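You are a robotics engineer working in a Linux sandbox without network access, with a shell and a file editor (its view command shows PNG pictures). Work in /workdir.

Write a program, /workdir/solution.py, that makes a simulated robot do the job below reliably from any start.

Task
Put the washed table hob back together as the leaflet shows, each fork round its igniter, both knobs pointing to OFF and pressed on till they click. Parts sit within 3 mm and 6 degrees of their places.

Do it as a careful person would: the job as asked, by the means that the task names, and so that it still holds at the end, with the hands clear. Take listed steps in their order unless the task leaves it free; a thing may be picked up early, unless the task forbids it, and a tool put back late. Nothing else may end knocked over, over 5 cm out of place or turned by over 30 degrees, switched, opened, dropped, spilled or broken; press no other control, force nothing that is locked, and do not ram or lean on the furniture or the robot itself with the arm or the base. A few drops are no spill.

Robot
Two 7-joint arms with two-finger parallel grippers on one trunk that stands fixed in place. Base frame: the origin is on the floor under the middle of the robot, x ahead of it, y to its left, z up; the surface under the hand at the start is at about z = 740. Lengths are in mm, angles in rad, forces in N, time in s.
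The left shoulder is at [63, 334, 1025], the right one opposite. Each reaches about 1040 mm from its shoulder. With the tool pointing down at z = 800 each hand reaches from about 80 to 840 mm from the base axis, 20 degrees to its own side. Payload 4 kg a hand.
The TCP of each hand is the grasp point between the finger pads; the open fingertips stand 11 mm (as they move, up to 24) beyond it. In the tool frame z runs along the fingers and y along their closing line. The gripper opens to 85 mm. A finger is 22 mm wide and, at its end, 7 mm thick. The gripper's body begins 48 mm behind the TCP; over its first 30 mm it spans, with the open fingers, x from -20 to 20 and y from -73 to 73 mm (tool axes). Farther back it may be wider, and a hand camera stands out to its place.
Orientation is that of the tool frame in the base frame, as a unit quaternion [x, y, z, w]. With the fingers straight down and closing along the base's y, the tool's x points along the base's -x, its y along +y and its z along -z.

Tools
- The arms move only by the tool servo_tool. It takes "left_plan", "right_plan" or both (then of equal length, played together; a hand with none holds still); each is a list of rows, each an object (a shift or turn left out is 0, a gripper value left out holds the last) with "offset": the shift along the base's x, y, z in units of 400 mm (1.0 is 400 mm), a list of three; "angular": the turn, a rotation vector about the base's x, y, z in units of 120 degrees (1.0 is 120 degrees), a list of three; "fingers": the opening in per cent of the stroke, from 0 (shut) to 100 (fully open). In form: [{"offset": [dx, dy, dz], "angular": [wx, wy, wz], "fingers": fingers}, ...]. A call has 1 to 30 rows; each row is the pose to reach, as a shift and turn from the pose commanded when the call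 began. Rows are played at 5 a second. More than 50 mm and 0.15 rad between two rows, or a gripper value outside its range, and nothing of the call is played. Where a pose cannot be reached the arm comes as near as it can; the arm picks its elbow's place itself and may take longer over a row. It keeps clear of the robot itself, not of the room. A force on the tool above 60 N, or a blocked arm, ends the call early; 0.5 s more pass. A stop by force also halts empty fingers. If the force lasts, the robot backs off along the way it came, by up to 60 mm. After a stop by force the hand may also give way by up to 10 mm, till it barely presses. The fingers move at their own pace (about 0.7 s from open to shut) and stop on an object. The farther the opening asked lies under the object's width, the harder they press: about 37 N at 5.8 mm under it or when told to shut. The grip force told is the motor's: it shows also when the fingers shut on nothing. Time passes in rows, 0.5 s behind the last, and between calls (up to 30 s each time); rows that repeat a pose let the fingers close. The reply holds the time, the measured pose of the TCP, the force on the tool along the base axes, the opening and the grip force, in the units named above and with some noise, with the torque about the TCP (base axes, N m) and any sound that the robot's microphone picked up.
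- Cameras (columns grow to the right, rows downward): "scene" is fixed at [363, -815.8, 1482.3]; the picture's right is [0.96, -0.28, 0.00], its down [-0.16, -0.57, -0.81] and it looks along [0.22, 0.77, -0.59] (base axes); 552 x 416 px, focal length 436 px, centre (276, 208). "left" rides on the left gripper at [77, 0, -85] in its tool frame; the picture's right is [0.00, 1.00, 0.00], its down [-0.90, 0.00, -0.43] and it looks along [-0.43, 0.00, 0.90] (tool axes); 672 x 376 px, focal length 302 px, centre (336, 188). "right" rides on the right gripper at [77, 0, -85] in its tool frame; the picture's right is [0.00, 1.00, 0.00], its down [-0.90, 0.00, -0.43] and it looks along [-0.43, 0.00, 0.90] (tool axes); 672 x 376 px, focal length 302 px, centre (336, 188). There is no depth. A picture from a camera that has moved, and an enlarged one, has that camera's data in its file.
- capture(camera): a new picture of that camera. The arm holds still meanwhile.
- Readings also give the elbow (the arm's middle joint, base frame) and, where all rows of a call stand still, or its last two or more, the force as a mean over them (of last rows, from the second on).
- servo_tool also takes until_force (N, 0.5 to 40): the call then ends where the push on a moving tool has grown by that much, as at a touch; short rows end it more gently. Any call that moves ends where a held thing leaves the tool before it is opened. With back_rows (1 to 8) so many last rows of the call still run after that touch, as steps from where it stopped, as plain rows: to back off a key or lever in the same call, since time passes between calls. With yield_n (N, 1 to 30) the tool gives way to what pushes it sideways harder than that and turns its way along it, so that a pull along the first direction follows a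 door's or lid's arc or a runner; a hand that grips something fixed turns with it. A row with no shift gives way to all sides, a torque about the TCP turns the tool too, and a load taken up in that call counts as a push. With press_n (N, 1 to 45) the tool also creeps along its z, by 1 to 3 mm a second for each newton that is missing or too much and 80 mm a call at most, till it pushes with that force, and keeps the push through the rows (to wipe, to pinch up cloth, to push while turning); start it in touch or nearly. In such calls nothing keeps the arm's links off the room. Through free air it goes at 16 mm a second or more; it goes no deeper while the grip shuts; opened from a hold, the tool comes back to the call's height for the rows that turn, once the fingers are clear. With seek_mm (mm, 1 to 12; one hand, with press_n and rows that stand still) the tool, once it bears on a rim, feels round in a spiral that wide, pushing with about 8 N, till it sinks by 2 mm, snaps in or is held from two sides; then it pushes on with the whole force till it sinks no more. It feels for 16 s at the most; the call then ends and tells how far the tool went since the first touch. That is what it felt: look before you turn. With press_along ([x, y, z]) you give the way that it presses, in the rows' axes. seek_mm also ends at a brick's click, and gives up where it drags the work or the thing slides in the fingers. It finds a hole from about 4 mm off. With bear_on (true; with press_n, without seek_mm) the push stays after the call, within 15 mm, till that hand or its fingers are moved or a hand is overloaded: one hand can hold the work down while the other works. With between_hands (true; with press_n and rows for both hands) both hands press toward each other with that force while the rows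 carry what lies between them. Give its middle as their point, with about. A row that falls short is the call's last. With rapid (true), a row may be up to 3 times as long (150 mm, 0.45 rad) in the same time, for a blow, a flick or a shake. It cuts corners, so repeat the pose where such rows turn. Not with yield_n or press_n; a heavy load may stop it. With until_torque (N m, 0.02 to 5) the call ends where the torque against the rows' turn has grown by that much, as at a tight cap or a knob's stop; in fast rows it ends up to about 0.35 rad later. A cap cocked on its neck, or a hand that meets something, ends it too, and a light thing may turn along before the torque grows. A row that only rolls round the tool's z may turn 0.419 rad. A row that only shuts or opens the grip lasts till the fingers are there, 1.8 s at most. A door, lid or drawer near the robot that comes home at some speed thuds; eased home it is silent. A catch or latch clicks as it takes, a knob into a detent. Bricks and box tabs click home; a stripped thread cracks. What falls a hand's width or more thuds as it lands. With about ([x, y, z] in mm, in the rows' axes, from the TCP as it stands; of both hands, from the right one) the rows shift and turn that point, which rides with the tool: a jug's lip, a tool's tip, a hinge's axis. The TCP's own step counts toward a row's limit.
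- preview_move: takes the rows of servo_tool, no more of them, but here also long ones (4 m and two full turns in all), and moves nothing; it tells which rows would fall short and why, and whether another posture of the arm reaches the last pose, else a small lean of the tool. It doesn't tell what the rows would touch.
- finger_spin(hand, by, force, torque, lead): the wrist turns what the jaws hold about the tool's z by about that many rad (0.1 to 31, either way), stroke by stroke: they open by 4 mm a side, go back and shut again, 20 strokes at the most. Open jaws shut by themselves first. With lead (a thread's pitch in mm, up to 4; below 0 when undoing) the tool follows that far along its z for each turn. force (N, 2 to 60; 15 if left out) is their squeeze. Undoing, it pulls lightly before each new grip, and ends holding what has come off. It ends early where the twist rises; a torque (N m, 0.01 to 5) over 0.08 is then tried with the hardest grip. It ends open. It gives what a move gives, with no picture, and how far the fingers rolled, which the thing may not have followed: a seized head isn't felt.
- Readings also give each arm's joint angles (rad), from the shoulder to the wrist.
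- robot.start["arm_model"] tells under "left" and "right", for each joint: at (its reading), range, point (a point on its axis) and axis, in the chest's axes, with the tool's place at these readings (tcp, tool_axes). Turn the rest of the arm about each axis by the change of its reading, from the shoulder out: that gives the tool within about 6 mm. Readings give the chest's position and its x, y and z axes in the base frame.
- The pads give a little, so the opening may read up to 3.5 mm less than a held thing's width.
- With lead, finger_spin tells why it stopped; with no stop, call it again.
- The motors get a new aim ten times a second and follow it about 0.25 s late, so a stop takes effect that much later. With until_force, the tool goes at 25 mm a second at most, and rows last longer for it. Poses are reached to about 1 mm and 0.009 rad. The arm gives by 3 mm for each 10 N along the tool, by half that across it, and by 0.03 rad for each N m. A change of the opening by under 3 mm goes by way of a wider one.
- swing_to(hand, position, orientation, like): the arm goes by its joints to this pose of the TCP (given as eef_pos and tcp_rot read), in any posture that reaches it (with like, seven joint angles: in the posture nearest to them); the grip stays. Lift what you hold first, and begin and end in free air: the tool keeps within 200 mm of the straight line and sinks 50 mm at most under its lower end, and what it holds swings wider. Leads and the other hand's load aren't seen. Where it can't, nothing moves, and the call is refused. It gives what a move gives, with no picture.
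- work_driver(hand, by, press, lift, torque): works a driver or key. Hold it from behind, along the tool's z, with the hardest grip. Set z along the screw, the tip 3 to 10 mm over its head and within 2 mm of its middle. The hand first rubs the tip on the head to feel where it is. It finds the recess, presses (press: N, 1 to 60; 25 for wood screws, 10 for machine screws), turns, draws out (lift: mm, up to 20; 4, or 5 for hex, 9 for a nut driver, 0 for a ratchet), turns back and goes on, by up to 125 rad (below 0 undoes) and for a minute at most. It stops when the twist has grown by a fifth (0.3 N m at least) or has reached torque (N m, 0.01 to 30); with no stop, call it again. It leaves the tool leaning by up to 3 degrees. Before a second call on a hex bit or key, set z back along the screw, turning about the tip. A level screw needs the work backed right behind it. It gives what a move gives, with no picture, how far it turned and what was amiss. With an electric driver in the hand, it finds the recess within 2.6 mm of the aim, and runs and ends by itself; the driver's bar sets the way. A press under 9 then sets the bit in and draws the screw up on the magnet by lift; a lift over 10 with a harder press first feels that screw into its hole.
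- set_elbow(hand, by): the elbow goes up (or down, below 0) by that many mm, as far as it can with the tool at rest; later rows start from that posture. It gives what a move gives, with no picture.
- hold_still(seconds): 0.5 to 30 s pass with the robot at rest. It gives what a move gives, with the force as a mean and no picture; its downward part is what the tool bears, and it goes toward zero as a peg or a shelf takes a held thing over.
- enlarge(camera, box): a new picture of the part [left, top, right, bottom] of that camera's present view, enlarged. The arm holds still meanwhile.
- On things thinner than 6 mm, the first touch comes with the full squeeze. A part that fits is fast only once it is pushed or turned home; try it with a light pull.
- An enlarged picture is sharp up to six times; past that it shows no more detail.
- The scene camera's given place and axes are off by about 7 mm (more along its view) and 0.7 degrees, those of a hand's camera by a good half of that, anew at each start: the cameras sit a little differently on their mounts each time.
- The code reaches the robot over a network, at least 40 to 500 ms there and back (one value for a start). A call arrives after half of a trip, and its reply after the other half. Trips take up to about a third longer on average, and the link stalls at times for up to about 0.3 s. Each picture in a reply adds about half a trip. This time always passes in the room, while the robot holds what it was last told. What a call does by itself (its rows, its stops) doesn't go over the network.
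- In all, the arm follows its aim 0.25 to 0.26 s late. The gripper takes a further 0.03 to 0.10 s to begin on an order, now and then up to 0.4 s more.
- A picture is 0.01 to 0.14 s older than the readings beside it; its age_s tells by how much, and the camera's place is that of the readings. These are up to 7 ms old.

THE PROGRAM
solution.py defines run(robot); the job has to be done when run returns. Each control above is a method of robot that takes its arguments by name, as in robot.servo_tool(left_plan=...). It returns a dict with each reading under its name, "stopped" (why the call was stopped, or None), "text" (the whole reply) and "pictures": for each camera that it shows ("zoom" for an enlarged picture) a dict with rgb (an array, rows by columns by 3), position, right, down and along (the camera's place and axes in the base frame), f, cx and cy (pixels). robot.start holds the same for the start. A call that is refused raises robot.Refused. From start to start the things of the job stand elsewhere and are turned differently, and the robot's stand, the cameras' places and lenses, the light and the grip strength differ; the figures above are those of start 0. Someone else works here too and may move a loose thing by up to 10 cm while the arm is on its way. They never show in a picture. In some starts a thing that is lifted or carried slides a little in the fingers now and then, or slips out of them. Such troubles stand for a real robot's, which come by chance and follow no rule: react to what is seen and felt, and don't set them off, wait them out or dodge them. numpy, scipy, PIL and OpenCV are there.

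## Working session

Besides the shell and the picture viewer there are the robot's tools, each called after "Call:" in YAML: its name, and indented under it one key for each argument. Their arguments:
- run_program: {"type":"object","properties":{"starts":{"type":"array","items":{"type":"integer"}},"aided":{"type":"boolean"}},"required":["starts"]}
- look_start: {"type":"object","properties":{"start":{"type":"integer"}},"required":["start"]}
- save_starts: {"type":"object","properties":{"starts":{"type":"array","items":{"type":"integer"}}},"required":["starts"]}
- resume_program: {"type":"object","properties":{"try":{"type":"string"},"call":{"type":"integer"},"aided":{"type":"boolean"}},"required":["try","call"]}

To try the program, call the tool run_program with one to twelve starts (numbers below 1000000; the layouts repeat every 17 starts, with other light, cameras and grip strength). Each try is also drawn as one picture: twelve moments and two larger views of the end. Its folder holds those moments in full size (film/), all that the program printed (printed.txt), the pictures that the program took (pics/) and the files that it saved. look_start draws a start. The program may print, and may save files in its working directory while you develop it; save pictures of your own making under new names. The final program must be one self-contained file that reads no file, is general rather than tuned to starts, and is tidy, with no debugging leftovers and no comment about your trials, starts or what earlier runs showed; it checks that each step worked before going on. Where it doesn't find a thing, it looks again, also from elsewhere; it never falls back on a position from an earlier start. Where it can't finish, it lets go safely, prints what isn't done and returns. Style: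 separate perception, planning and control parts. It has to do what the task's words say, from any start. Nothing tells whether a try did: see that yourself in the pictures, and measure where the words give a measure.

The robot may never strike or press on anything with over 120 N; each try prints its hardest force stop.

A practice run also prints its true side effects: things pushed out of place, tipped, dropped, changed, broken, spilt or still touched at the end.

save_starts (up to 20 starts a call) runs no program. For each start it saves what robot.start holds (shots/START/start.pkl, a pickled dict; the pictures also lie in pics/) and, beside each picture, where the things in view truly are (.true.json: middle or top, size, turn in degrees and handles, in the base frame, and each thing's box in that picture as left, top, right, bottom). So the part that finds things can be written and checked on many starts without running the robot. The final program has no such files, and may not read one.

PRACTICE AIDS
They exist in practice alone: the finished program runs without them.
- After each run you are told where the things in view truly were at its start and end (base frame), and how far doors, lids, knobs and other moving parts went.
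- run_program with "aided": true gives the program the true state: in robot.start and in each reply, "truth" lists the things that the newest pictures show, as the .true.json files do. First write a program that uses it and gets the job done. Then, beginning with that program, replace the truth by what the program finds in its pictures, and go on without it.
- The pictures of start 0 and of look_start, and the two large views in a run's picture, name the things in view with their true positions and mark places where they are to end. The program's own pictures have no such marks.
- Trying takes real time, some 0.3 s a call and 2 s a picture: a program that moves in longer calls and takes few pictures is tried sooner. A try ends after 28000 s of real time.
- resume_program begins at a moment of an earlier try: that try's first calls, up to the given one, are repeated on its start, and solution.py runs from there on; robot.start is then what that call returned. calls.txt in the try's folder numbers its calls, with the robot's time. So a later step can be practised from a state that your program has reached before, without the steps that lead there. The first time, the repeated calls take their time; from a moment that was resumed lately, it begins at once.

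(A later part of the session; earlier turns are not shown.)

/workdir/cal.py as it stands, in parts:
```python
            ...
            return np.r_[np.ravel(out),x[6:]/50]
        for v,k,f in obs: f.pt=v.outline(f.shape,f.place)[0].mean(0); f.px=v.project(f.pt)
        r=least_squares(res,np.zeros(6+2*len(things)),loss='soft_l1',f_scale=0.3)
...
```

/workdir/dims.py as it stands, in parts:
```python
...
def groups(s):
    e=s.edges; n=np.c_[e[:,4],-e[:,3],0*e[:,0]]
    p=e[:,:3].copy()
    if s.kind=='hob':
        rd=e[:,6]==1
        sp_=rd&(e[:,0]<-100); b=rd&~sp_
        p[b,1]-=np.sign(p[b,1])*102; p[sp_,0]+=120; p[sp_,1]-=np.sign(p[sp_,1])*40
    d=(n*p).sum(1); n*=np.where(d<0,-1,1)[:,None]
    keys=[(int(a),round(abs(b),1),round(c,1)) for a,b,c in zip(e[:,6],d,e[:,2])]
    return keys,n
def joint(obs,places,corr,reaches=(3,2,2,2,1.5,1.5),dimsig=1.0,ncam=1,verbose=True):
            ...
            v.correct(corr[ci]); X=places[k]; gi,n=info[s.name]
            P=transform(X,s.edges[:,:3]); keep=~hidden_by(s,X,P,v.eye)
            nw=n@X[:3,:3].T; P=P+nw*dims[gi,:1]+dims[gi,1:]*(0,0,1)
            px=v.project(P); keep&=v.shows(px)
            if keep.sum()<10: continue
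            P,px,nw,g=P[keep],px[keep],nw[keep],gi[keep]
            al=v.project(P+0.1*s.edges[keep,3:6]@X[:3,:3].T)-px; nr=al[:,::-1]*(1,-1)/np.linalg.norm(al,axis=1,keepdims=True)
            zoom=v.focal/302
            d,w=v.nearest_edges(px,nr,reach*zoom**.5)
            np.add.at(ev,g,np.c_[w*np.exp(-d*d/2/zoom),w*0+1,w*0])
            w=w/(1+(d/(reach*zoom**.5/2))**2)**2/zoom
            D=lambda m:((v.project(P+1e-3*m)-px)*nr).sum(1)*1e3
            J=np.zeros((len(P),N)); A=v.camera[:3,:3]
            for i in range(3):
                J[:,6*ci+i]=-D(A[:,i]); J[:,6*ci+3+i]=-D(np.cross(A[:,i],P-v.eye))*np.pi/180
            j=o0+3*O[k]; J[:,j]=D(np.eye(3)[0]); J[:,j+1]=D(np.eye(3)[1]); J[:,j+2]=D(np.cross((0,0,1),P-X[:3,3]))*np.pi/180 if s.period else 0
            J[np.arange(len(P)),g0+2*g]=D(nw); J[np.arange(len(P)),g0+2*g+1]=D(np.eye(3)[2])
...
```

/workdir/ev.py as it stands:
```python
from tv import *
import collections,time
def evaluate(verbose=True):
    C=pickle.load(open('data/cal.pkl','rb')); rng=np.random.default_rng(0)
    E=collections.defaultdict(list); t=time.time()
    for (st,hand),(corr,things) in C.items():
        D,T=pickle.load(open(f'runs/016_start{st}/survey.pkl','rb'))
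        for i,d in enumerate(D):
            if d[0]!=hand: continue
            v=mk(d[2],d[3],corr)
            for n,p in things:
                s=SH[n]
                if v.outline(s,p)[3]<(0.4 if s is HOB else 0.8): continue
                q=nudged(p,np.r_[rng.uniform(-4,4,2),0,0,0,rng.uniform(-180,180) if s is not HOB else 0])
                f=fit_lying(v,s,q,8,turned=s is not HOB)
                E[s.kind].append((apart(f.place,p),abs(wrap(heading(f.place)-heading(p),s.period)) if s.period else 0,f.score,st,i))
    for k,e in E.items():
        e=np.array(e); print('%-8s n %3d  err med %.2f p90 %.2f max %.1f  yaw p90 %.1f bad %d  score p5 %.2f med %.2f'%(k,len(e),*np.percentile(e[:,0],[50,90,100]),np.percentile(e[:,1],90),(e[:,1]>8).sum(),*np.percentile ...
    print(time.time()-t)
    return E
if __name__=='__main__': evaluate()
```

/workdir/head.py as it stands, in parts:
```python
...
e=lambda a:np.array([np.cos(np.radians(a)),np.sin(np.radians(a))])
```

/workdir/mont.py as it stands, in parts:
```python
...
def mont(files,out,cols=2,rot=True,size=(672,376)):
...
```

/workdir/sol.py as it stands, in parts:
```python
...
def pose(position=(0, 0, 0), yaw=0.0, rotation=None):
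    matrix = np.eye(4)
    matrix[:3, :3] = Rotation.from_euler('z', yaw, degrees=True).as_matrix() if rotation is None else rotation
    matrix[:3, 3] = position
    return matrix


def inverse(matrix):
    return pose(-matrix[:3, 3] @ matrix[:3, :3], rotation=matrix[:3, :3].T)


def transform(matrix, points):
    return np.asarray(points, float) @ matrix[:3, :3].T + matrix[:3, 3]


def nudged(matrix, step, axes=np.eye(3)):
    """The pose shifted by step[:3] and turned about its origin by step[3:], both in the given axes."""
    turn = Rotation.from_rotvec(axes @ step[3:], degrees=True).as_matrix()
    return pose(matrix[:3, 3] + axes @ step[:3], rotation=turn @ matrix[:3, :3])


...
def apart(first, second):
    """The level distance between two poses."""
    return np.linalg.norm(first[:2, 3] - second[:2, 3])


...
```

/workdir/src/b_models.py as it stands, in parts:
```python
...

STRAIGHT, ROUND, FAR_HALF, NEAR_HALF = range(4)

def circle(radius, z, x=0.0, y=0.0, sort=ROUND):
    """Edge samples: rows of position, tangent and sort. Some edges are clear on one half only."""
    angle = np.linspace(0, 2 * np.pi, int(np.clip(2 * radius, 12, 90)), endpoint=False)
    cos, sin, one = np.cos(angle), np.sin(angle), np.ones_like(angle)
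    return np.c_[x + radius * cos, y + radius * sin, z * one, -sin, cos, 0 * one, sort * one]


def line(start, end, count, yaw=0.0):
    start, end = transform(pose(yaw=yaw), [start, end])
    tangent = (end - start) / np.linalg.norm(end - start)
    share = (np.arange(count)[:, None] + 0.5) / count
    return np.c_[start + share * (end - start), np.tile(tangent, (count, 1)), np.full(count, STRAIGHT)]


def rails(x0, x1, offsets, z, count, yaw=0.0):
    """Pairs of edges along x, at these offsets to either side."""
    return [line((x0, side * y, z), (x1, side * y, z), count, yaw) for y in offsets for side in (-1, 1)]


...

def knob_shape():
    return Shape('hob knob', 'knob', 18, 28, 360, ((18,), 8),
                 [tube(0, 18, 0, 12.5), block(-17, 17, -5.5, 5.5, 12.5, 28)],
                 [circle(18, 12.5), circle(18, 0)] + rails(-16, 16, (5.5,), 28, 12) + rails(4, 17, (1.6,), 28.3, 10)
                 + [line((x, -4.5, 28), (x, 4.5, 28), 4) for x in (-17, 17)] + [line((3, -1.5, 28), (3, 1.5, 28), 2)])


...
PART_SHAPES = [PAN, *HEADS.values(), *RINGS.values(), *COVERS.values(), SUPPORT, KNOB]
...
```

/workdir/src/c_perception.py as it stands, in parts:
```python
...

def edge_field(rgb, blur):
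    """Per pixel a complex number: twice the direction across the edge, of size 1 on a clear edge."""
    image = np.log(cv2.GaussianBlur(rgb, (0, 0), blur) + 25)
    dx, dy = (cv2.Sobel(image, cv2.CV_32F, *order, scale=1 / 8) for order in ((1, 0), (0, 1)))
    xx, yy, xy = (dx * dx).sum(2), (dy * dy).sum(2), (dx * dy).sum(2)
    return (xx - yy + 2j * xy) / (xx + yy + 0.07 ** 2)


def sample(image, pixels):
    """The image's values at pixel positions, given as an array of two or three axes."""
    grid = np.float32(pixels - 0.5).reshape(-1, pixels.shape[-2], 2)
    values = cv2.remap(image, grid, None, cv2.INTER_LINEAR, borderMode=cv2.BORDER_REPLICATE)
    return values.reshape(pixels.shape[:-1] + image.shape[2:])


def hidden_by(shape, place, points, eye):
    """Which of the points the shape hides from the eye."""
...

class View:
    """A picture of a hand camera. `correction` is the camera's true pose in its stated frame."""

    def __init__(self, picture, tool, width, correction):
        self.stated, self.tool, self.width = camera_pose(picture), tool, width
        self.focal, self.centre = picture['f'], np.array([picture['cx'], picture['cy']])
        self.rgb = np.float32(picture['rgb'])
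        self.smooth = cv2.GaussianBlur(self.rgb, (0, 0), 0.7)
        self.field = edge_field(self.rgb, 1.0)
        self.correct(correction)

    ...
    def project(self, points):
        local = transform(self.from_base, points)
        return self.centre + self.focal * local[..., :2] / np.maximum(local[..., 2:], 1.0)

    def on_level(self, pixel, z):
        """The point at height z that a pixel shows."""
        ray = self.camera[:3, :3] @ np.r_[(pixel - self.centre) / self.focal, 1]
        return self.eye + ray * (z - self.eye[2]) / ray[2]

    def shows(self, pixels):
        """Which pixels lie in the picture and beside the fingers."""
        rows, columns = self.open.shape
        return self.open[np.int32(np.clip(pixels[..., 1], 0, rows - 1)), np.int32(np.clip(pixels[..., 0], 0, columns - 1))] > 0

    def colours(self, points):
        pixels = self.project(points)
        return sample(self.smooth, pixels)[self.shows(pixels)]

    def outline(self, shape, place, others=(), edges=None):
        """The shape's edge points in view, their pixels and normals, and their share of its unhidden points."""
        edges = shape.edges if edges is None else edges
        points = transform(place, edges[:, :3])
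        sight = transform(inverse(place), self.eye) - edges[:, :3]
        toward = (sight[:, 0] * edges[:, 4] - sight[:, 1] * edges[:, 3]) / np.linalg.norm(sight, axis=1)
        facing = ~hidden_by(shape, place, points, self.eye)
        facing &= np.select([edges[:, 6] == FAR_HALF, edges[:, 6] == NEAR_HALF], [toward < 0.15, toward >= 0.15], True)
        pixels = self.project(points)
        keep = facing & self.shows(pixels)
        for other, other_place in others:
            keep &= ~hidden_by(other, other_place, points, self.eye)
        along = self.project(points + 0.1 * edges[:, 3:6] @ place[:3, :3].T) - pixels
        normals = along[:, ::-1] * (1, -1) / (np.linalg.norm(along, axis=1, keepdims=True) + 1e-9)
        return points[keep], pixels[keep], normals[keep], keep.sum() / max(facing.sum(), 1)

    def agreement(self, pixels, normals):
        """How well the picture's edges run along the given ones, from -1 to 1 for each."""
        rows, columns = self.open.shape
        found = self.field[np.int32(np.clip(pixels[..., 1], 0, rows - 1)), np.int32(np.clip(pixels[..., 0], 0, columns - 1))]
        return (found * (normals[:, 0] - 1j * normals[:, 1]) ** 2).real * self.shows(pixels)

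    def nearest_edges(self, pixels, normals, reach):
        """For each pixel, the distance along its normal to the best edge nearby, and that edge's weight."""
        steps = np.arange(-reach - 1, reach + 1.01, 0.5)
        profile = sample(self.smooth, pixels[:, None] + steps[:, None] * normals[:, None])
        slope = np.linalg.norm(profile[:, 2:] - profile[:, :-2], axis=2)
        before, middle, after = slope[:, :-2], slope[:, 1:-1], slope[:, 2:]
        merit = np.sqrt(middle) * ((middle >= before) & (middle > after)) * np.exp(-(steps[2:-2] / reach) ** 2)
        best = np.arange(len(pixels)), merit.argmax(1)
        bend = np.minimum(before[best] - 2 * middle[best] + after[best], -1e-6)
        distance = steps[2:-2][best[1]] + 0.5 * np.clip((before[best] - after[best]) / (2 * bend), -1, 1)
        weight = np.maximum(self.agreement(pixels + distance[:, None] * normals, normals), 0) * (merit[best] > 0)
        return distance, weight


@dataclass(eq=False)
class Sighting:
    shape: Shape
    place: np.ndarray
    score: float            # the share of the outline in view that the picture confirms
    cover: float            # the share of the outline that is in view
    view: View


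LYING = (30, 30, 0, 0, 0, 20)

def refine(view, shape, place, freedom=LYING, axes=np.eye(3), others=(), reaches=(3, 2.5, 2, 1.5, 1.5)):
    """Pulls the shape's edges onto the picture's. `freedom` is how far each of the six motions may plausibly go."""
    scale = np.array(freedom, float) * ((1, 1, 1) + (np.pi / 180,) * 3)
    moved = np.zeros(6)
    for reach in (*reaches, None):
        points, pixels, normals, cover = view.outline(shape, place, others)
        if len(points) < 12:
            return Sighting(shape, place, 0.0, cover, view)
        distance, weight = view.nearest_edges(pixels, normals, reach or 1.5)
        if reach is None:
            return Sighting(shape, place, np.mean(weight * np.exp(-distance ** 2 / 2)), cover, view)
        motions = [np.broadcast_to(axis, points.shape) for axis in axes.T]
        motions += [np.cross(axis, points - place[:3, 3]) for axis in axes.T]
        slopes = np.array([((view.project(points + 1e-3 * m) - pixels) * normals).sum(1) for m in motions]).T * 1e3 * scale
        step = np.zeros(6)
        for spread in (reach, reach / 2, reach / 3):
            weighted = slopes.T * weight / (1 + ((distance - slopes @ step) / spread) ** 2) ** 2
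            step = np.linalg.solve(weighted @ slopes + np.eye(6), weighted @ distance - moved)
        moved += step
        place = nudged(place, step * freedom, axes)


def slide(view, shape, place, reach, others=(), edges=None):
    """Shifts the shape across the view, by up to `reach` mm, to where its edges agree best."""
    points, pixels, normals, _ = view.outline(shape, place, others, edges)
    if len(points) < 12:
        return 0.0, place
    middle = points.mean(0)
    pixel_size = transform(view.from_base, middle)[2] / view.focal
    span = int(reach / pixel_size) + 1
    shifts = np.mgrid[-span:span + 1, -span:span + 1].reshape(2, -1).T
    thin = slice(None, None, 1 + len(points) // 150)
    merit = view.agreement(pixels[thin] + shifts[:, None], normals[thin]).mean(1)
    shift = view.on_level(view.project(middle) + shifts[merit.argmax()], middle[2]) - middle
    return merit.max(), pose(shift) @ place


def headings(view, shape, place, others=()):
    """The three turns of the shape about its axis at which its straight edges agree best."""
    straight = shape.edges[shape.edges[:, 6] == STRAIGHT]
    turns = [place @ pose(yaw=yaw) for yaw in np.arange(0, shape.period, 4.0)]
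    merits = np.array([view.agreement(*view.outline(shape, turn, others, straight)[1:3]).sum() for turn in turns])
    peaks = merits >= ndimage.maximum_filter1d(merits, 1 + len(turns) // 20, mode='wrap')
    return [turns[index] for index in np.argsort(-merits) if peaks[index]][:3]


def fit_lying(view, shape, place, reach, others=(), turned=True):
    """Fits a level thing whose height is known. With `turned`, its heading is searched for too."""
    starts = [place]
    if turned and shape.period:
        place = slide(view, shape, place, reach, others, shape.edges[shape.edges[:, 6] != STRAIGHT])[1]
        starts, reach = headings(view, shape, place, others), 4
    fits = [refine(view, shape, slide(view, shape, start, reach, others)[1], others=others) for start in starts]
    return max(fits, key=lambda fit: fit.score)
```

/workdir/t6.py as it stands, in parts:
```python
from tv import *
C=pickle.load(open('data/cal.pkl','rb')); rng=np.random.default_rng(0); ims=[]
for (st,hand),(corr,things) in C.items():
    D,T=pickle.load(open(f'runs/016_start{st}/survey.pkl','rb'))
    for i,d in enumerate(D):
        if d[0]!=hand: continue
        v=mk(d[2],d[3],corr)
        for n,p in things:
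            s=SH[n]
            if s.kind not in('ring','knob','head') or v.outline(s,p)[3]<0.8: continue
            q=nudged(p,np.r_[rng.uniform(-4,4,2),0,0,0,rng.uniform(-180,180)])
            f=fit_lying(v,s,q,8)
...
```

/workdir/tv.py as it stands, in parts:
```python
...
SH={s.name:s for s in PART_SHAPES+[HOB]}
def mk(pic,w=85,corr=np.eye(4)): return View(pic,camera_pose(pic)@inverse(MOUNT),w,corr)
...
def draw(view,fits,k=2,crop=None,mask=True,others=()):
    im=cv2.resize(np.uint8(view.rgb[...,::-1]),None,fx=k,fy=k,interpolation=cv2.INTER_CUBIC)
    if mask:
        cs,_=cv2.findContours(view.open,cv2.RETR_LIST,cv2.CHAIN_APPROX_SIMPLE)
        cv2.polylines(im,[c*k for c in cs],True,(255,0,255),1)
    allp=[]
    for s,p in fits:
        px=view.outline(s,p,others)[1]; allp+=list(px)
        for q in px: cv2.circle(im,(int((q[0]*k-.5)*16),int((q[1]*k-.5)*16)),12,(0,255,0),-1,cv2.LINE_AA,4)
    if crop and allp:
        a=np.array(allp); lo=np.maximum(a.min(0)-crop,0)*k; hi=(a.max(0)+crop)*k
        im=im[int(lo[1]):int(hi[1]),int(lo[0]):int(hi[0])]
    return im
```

View /workdir/v/z.png

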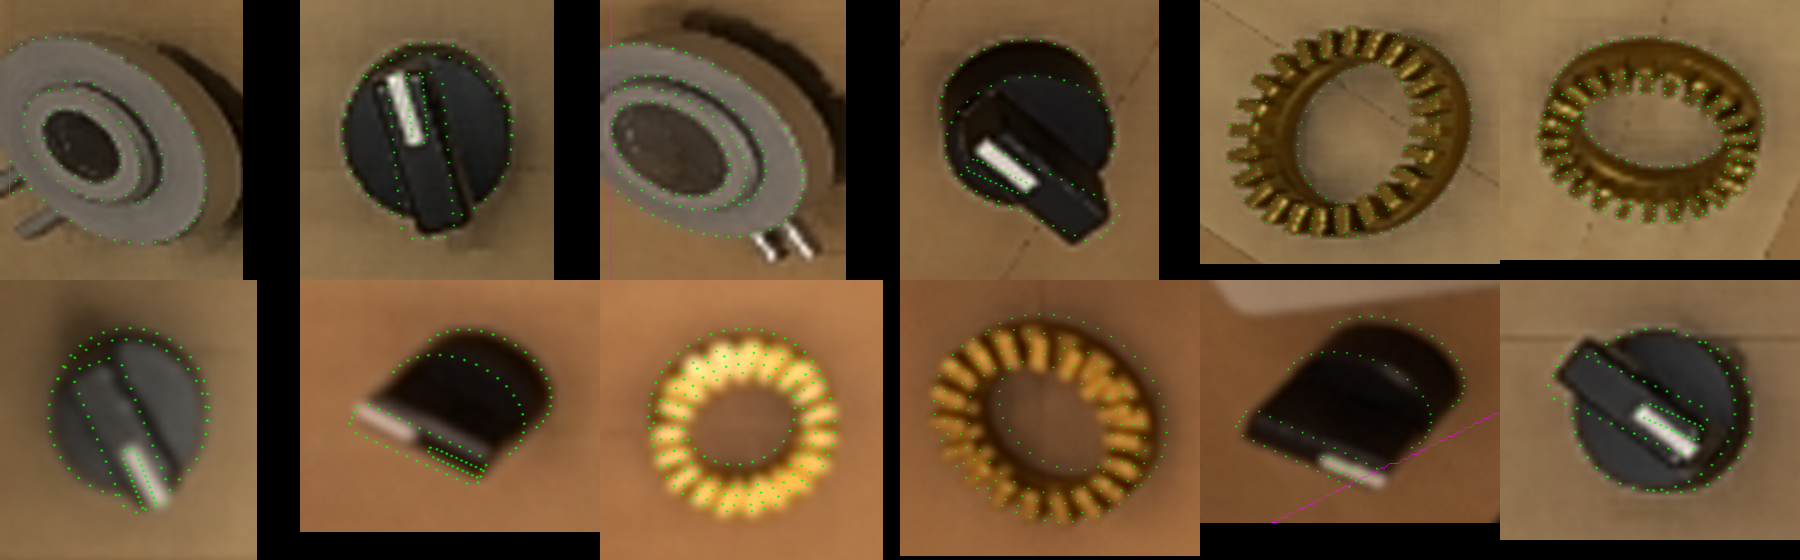

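```bash
cd /workdir; python - <<'E'
s=open('src/b_models.py').read()
def rep(a,b):
    global s
    assert a in s,a
    s=s.replace(a,b)
rep("STRAIGHT, ROUND, FAR_HALF, NEAR_HALF = range(4)","STRIPE, STRAIGHT, ROUND, FAR_HALF, NEAR_HALF = range(5)")
rep('"""Edge samples: rows of position, tangent and sort. Some edges are clear on one half only."""','''"""Edge samples: rows of position, tangent and sort.

    Some circles show clearly on one half only. A stripe's edge is lighter on its left.
    """''')
rep("def line(start, end, count, yaw=0.0):","def line(start, end, count, yaw=0.0, sort=STRAIGHT):")
rep("np.full(count, STRAIGHT)]","np.full(count, sort)]")
rep("rails(4, 17, (1.6,), 28.3, 10)\n","[line((x, -4.5, 28), (x, 4.5, 28), 4) for x in (-17, 17)]\n")
rep("                 + [line((x, -4.5, 28), (x, 4.5, 28), 4) for x in (-17, 17)] + [line((3, -1.5, 28), (3, 1.5, 28), 2)])","                 + [line(*ends, count, sort=STRIPE) for ends, count in zip(zip(stripe, stripe[1:]), (16, 3, 16))])")
rep("def knob_shape():\n","def knob_shape():\n    stripe = [(17, 1.6, 28.3), (3, 1.6, 28.3), (3, -1.6, 28.3), (17, -1.6, 28.3)]\n")
open('src/b_models.py','w').write(s)

s=open('src/c_perception.py').read()
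a=s.index('    def outline(self'); b=s.index('@dataclass(eq=False)\nclass Sighting')
s=s[:a]+'''    def outline(self, shape, place, others=(), edges=None):
        """The shape's edges as far as they show, with the other things in front of it."""
        edges = shape.edges if edges is None else edges
        points, sorts = transform(place, edges[:, :3]), edges[:, 6]
        sight = transform(inverse(place), self.eye) - edges[:, :3]
        near = (sight[:, 0] * edges[:, 4] - sight[:, 1] * edges[:, 3]) / np.linalg.norm(sight, axis=1) > 0.15
        facing = ~hidden_by(shape, place, points, self.eye) & (sorts != np.where(near, FAR_HALF, NEAR_HALF))
        pixels = self.project(points)
        keep = facing & self.shows(pixels)
        for other, other_place in others:
            keep &= ~hidden_by(other, other_place, points, self.eye)
        along = self.project(points + 0.1 * edges[:, 3:6] @ place[:3, :3].T) - pixels
        normals = along[:, ::-1] * (1, -1) / (np.linalg.norm(along, axis=1, keepdims=True) + 1e-9)
        return Outline(points[keep], pixels[keep], normals[keep], sorts[keep] == STRIPE, keep.sum() / max(facing.sum(), 1))

    def agreement(self, outline, shifts=0.0):
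        """How well the picture's edges run along the outline's, from -1 to 1 for each of its points."""
        index = self.index(outline.pixels + shifts)
        across = outline.normals[:, 0] - 1j * outline.normals[:, 1]
        merit = (self.field[index] * across ** 2).real * self.open[index]
        if outline.stripe.any():
            merit[outline.stripe & ((self.rise[index] * across).real < 0)] = -0.3
        return merit

    def nearest_edges(self, outline, reach):
        """For each point, the distance along its normal to the best edge nearby, and that edge's weight."""
        steps = np.arange(-reach - 1, reach + 1.01, 0.5)
        profile = sample(self.smooth, outline.pixels[:, None] + steps[:, None] * outline.normals[:, None])
        change = profile[:, 2:] - profile[:, :-2]
        slope = np.linalg.norm(change, axis=2) * ~(outline.stripe[:, None] & (change.sum(2) < 0))
        before, middle, after = slope[:, :-2], slope[:, 1:-1], slope[:, 2:]
        merit = np.sqrt(middle) * ((middle >= before) & (middle > after)) * np.exp(-(steps[2:-2] / reach) ** 2)
        best = np.arange(len(profile)), merit.argmax(1)
        bend = np.minimum(before[best] - 2 * middle[best] + after[best], -1e-6)
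        distance = steps[2:-2][best[1]] + 0.5 * np.clip((before[best] - after[best]) / (2 * bend), -1, 1)
        return distance, np.maximum(self.agreement(outline, distance[:, None] * outline.normals), 0) * (merit[best] > 0)


'''+s[b:]
rep('''    def shows(self, pixels):
        """Which pixels lie in the picture and beside the fingers."""
        rows, columns = self.open.shape
        return self.open[np.int32(np.clip(pixels[..., 1], 0, rows - 1)), np.int32(np.clip(pixels[..., 0], 0, columns - 1))] > 0
''','''    def index(self, pixels):
        return tuple(np.int32(np.clip(pixels[..., 1 - axis], 0, size - 1)) for axis, size in enumerate(self.open.shape))

    def shows(self, pixels):
        """Which pixels lie in the picture and beside the fingers."""
        return self.open[self.index(pixels)] > 0
''')
rep('''def edge_field(rgb, blur):
    """Per pixel a complex number: twice the direction across the edge, of size 1 on a clear edge."""
    image = np.log(cv2.GaussianBlur(rgb, (0, 0), blur) + 25)''','''def edge_fields(rgb):
    """Two complex images: twice the direction across the edges (of size 1 on a clear one), and the rise in light."""
    image = np.log(cv2.GaussianBlur(rgb, (0, 0), 1.0) + 25)''')
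rep("0.07 ** 2)\n","0.07 ** 2), dx.sum(2) + 1j * dy.sum(2)\n")
rep("self.field = edge_field(self.rgb, 1.0)","self.field, self.rise = edge_fields(self.rgb)")
rep("class View:",'''@dataclass
class Outline:
    points: np.ndarray
    pixels: np.ndarray
    normals: np.ndarray
    stripe: np.ndarray
    cover: float            # the share of the unhidden edges that is in view


class View:''')
rep('''        points, pixels, normals, cover = view.outline(shape, place, others)
        if len(points) < 12:
            return Sighting(shape, place, 0.0, cover, view)
        distance, weight = view.nearest_edges(pixels, normals, reach or 1.5)
        if reach is None:
            return Sighting(shape, place, np.mean(weight * np.exp(-distance ** 2 / 2)), cover, view)
''','''        outline = view.outline(shape, place, others)
        points, pixels, normals = outline.points, outline.pixels, outline.normals
        if len(points) < 12:
            return Sighting(shape, place, 0.0, outline.cover, view)
        distance, weight = view.nearest_edges(outline, reach or 1.5)
        if reach is None:
            return Sighting(shape, place, np.mean(weight * np.exp(-distance ** 2 / 2)), outline.cover, view)
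''')
rep('''    points, pixels, normals, _ = view.outline(shape, place, others, edges)
    if len(points) < 12:
        return 0.0, place
    middle = points.mean(0)''','''    edges = shape.edges if edges is None else edges
    outline = view.outline(shape, place, others, edges[::1 + len(edges) // 250])
    if len(outline.points) < 12:
        return 0.0, place
    middle = outline.points.mean(0)''')
rep('''    thin = slice(None, None, 1 + len(points) // 150)
    merit = view.agreement(pixels[thin] + shifts[:, None], normals[thin]).mean(1)
''','''    merit = view.agreement(outline, shifts[:, None]).mean(1)
''')
rep("[:, 6] == STRAIGHT]","[:, 6] < ROUND]"); rep("[:, 6] != STRAIGHT]","[:, 6] >= ROUND]")
rep("view.agreement(*view.outline(shape, turn, others, straight)[1:3])","view.agreement(view.outline(shape, turn, others, straight))")
s+='''

class TopView:
    """A view's edges laid out flat on the level z, over the working area."""
    STEP = 1.5
    CORNER, SIZE = np.array([200.0, -560.0]), (560, 930)

    def __init__(self, view, z):
        cells = self.CORNER + self.STEP * np.indices(self.SIZE).transpose(1, 2, 0)
        points = np.dstack([cells, np.full(self.SIZE, z)])
        pixels = view.project(points)
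        near = np.linalg.norm(cells - view.eye[:2], axis=2) < 1.6 * (view.eye[2] - z)
        self.shown = cv2.erode(np.float32(view.shows(pixels) & near), np.ones((3, 3)))
        self.field = edge_fields(sample(view.rgb, pixels))[0] * self.shown

    def circles(self, radii, count):
        """The middles of the clearest sets of circles with these radii."""
        span = int(max(radii) / self.STEP) + 2
        rows, columns = np.mgrid[-span:span + 1, -span:span + 1]
        band = sum(np.exp(-(np.hypot(rows, columns) - radius / self.STEP) ** 2) for radius in radii)
        kernel = band * np.exp(2j * np.arctan2(rows, columns))

        def spread(image, weights):
            return cv2.filter2D(np.float32(image), -1, np.float32(weights), borderType=cv2.BORDER_CONSTANT)

        merit = spread(self.field.real, kernel.real) + spread(self.field.imag, kernel.imag)
        merit /= np.maximum(spread(self.shown, band), 0.6 * band.sum())
        peaks = np.argwhere((merit > 0.2) & (merit == ndimage.maximum_filter(merit, 15)))
        return self.CORNER + self.STEP * peaks[np.argsort(-merit[tuple(peaks.T)])[:count]]
'''
open('src/c_perception.py','w').write(s)
for f in ('tv.py','ev.py','t6.py','cal.py'):
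    s=open(f).read(); s=s.replace('outline(s,p)[3]','outline(s,p).cover').replace('outline(s,p,others)[1]','outline(s,p,others).pixels').replace('f.place)[0].mean','f.place).points.mean'); open(f,'w').write(s)
s=open('dims.py').read(); s=s.replace("v.nearest_edges(px,nr,","v.nearest_edges(Outline(P,px,nr,s.edges[keep,6]==STRIPE,1),").replace("rd=e[:,6]==1","rd=e[:,6]>=ROUND"); open('dims.py','w').write(s)
E
sh build.sh; python ev.py
cat > t7.py <<'E'
from tv import *
import time,collections
C=pickle.load(open('data/cal.pkl','rb')); rows=[]; miss=collections.Counter(); t=time.time()
def col(v,p,r,z):
    c=v.colours(transform(p,circle(r,z)[:,:3]))
    return np.median(c,0) if len(c)>3 else np.full(3,np.nan)
for (st,hand),(corr,things) in C.items():
    D,T=pickle.load(open(f'runs/016_start{st}/survey.pkl','rb'))
    for i,d in enumerate(D):
        if d[0]!=hand: continue
        v=mk(d[2],d[3],corr if i>1 else np.eye(4)); top=TopView(v,750); got=set()
        for s in PART_SHAPES:
            for c in top.circles(s.marks[0],5):
                g=v.on_level(v.project(np.r_[c,750]),740+s.marks[1]); g[2]=740
                f=fit_lying(v,s,pose(g),5)
                k=min(range(len(things)),key=lambda k:apart(things[k][1],f.place)); dd=apart(things[k][1],f.place)
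                tn=things[k][0] if dd<20 else 'none'
                if tn==s.name: got.add(k)
                r,z={'pan':(56,2),'head':(s.radius-5,19),'ring':(s.radius-4,9),'cover':(s.radius-8,14),'support':(83,5),'knob':(13,12.5)}[s.kind]
                rows.append((st,i,s.name,tn,f.score,f.cover,col(v,f.place,r,z),col(v,f.place,s.radius+12,0),f.place[:2,3],col(v,f.place,5,14 if s.kind=='cover' else 0)))
        for k,(n,p) in enumerate(things):
            if n!='table hob' and v.outline(SH[n],p).cover>0.8 and np.linalg.norm(p[:2,3]-v.eye[:2])<1.3*(v.eye[2]-740):
                miss[n,k in got]+=1
print(time.time()-t,sorted(miss.items())); pickle.dump(rows,open('data/rows.pkl','wb'))
E
python t7.py
```

```text
hob      n  55  err med 0.24 p90 0.52 max 1.1  yaw p90 0.2 bad 0  score p5 0.70 med 0.77
pan      n  26  err med 0.14 p90 0.35 max 0.5  yaw p90 0.0 bad 0  score p5 0.52 med 0.64
ring     n  72  err med 0.20 p90 0.61 max 3.4  yaw p90 7.4 bad 5  score p5 0.41 med 0.49
head     n  65  err med 0.16 p90 0.44 max 0.9  yaw p90 4.6 bad 2  score p5 0.58 med 0.71
cover    n  74  err med 0.53 p90 1.20 max 1.8  yaw p90 0.0 bad 0  score p5 0.80 med 0.88
knob     n  73  err med 0.30 p90 0.71 max 3.4  yaw p90 1.8 bad 2  score p5 0.58 med 0.69
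support  n  17  err med 0.11 p90 0.40 max 0.8  yaw p90 0.2 bad 0  score p5 0.74 med 0.77
17.916534185409546
206.3986575603485 [(('drip pan', True), 25), (('hob knob', False), 2), (('hob knob', True), 70), (('large burner head', True), 25), (('large flame cover', True), 34), (('large flame ring', False), 1), (('large flame ring', True), 35), (('pan support', True), 16), (('small burner head', False), 1), (('small burner head', True), 37), (('small flame cover', True), 39), (('small flame ring', False), 2), (('small flame ring', True), 31)]
```

```bash
cd /workdir; cat > t8.py <<'E'
import pickle,numpy as np,collections
rows=pickle.load(open('data/rows.pkl','rb'))
G=collections.defaultdict(list)
ch=lambda c:np.log((c[0]+8)/(c[2]+8))
cg=lambda c:np.log((c[1]+8)/(c[2]+8))
for st,i,n,tn,sc,cov,c,w,xy,m in rows:
    if cov>0.6 and np.isfinite(c).all() and np.isfinite(w).all() and sc>0.25: G[n,tn].append((sc,ch(c)-ch(w),cg(c)-cg(w),np.log((c.mean()+8)/(w.mean()+8))))
for k in sorted(G):
    a=np.array(G[k])
    if k[0]==k[1] or a[:,0].max()>0.4: print('%-18s %-18s %3d'%(*k,len(a)),'*' if k[0]==k[1] else ' ',' | '.join('%5.2f %5.2f %5.2f'%tuple(np.percentile(a[:,j],[0,50,100])) for j in range(4)))
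E
python t8.py
```

```text
drip pan           drip pan            35 *  0.42  0.64  0.78 | -0.53 -0.37 -0.21 | -0.32 -0.24 -0.13 | -0.32  0.12  0.76
hob knob           hob knob            73 *  0.35  0.69  0.79 | -0.64 -0.49 -0.14 | -0.40 -0.32 -0.12 | -1.65 -1.05  0.06
hob knob           large burner head   17    0.26  0.31  0.45 | -0.24  0.03  0.43 | -0.18 -0.01  0.26 | -1.16 -0.26  0.32
hob knob           large flame ring    30    0.25  0.29  0.49 | -0.27 -0.03  0.06 | -0.23 -0.03  0.05 | -0.22 -0.06  0.14
hob knob           none                54    0.25  0.36  0.51 | -0.09  0.00  0.14 | -0.10 -0.00  0.12 | -0.80 -0.26  0.12
large burner head  large burner head   29 *  0.58  0.68  0.89 | -0.59 -0.46 -0.38 | -0.35 -0.29 -0.24 |  0.04  0.27  0.79
large burner head  large flame ring    41    0.26  0.36  0.50 |  0.01  0.71  1.00 |  0.18  0.63  0.82 | -0.82 -0.52  0.50
large burner head  none                94    0.25  0.34  0.56 | -0.36 -0.03  0.74 | -0.27 -0.02  0.63 | -1.41 -0.07  0.53
large burner head  small burner head   24    0.25  0.34  0.41 | -0.25 -0.04  0.12 | -0.24 -0.02  0.05 | -0.68 -0.06  0.11
large flame cover  large burner head   30    0.29  0.64  0.90 | -0.59 -0.47 -0.17 | -0.34 -0.29 -0.11 | -0.58  0.23  0.76
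large flame cover  large flame cover   45 *  0.73  0.88  0.95 | -0.58 -0.49 -0.38 | -0.35 -0.32 -0.24 | -1.16 -0.87 -0.33
large flame cover  large flame ring    43    0.29  0.52  0.64 |  0.16  0.71  0.98 |  0.22  0.64  0.83 | -0.94 -0.54  0.35
large flame cover  none               135    0.26  0.40  0.81 | -0.31 -0.01  0.79 | -0.26 -0.01  0.51 | -1.68 -0.11  0.20
large flame cover  small burner head   15    0.25  0.30  0.42 | -0.41 -0.32  0.03 | -0.29 -0.22  0.02 | -0.43  0.04  0.45
large flame cover  small flame cover   32    0.27  0.40  0.59 | -0.52 -0.39  0.06 | -0.34 -0.26  0.06 | -1.37 -0.99 -0.34
large flame cover  small flame ring     7    0.27  0.33  0.50 |  0.35  0.40  1.26 |  0.26  0.38  0.95 | -0.86 -0.42 -0.32
large flame ring   large burner head   16    0.26  0.32  0.41 | -0.61 -0.47 -0.41 | -0.35 -0.30 -0.26 |  0.10  0.44  0.86
large flame ring   large flame ring    43 *  0.38  0.49  0.58 |  0.02  0.57  0.93 |  0.18  0.52  0.78 | -0.84 -0.36  0.52
pan support        pan support         25 *  0.58  0.75  0.83 | -0.45 -0.35  0.04 | -0.29 -0.24  0.00 | -1.41 -1.18 -0.94
small burner head  large burner head   30    0.27  0.36  0.44 | -0.55 -0.44 -0.35 | -0.32 -0.28 -0.22 |  0.08  0.24  0.84
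small burner head  none                96    0.25  0.34  0.50 | -0.40 -0.03  0.84 | -0.26 -0.02  0.71 | -1.48 -0.23  0.53
small burner head  small burner head   42 *  0.53  0.76  0.94 | -0.51 -0.43 -0.31 | -0.32 -0.27 -0.18 | -0.04  0.28  0.75
small burner head  small flame ring    28    0.26  0.37  0.45 | -0.24  0.66  0.99 | -0.04  0.57  0.87 | -0.76 -0.50  0.50
small flame cover  hob knob            31    0.25  0.34  0.46 | -0.53 -0.32  0.05 | -0.35 -0.19  0.04 | -1.72 -1.12 -0.44
small flame cover  large burner head   30    0.31  0.43  0.62 | -0.56 -0.42 -0.33 | -0.32 -0.27 -0.22 | -0.10  0.18  0.82
small flame cover  large flame cover   12    0.29  0.33  0.55 | -0.55 -0.51 -0.40 | -0.35 -0.32 -0.28 | -1.20 -0.75 -0.23
small flame cover  large flame ring    37    0.30  0.48  0.57 | -0.22  0.15  0.85 | -0.16  0.14  0.68 | -0.74 -0.23  0.12
small flame cover  none               118    0.26  0.56  0.91 | -0.53 -0.02  1.34 | -0.34 -0.01  1.00 | -1.86 -0.18  0.28
small flame cover  small burner head   40    0.27  0.67  0.83 | -0.52 -0.44  0.08 | -0.33 -0.27  0.04 | -0.45  0.23  0.75
small flame cover  small flame cover   44 *  0.58  0.86  0.94 | -0.59 -0.48 -0.36 | -0.37 -0.30 -0.23 | -1.24 -0.88 -0.39
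small flame cover  small flame ring    36    0.28  0.52  0.71 | -0.16  0.69  0.92 |  0.00  0.60  0.76 | -0.89 -0.56  0.38
small flame ring   none                45    0.25  0.30  0.42 | -0.13 -0.07  0.05 | -0.09 -0.05  0.04 | -0.36  0.04  0.57
small flame ring   small burner head   36    0.26  0.30  0.41 | -0.54 -0.43 -0.34 | -0.33 -0.27 -0.23 |  0.03  0.30  0.76
small flame ring   small flame ring    33 *  0.40  0.49  0.59 | -0.28  0.57  0.76 | -0.08  0.52  0.65 | -0.68 -0.39  0.51
```

```bash
cd /workdir; ls runs/008_start6/pics/ runs/015_start6/pics runs/013_start1/pics 2>/dev/null| grep -v json | head -60; cat runs/008_start6/calls.txt | head -30
```

```text
runs/008_start6/pics/:
000_left.png
000_right.png
000_scene.png
021_left.png
031_left.png
046_left.png
056_left.png
071_left.png
081_left.png
096_left.png
105_left.png
120_left.png
129_left.png

runs/013_start1/pics:
000_left.png
000_right.png
000_scene.png

runs/015_start6/pics:
148_left.png
164_left.png
167_left.png
168_zoom.png
1 5.0 s servo_tool
2 6.2 s servo_tool
3 11.3 s servo_tool
4 12.5 s servo_tool
5 14.8 s servo_tool
6 16.2 s servo_tool
7 17.3 s servo_tool
8 19.1 s servo_tool
9 20.7 s hold_still
10 22.6 s servo_tool
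11 24.2 s hold_still
12 25.4 s servo_tool
13 26.7 s servo_tool
14 28.5 s hold_still
15 31.7 s servo_tool
16 31.8 s capture
17 34.1 s servo_tool
18 35.1 s servo_tool
19 37.5 s servo_tool
20 39.2 s hold_still
21 41.2 s servo_tool
22 42.5 s servo_tool
23 43.8 s servo_tool
24 44.0 s capture
25 47.1 s servo_tool
26 48.5 s servo_tool
27 49.6 s servo_tool
28 50.6 s servo_tool
29 52.2 s hold_still
30 54.1 s servo_tool
```

```bash
cd /workdir; cat > t9.py <<'E'
from tv import *
import json
def load(f):
    p=json.load(open(f+'.json')); p['rgb']=cv2.imread(f+'.png')[...,::-1].copy(); return p
corr=nudged(np.eye(4),np.array([5.26,2.14,-2.0,-0.039,-0.147,0.416]))
ims=[]
for f,w in (('008_start6/pics/021_left',58),('008_start6/pics/031_left',66),('008_start6/pics/046_left',57.4),('008_start6/pics/071_left',59.8),('008_start6/pics/096_left',6.6),('015_start6/pics/148_left',11.9),('008_start6/pics/000_left',85),('008_start6/pics/129_left',30)):
    v=mk(load('runs/'+f),w,corr); v.rgb=255*(v.rgb/255)**0.6; ims.append(draw(v,[],1))
mont.mont(ims,'v/z.png',2,False)
E
python t9.py
```

```text
(no output)
```

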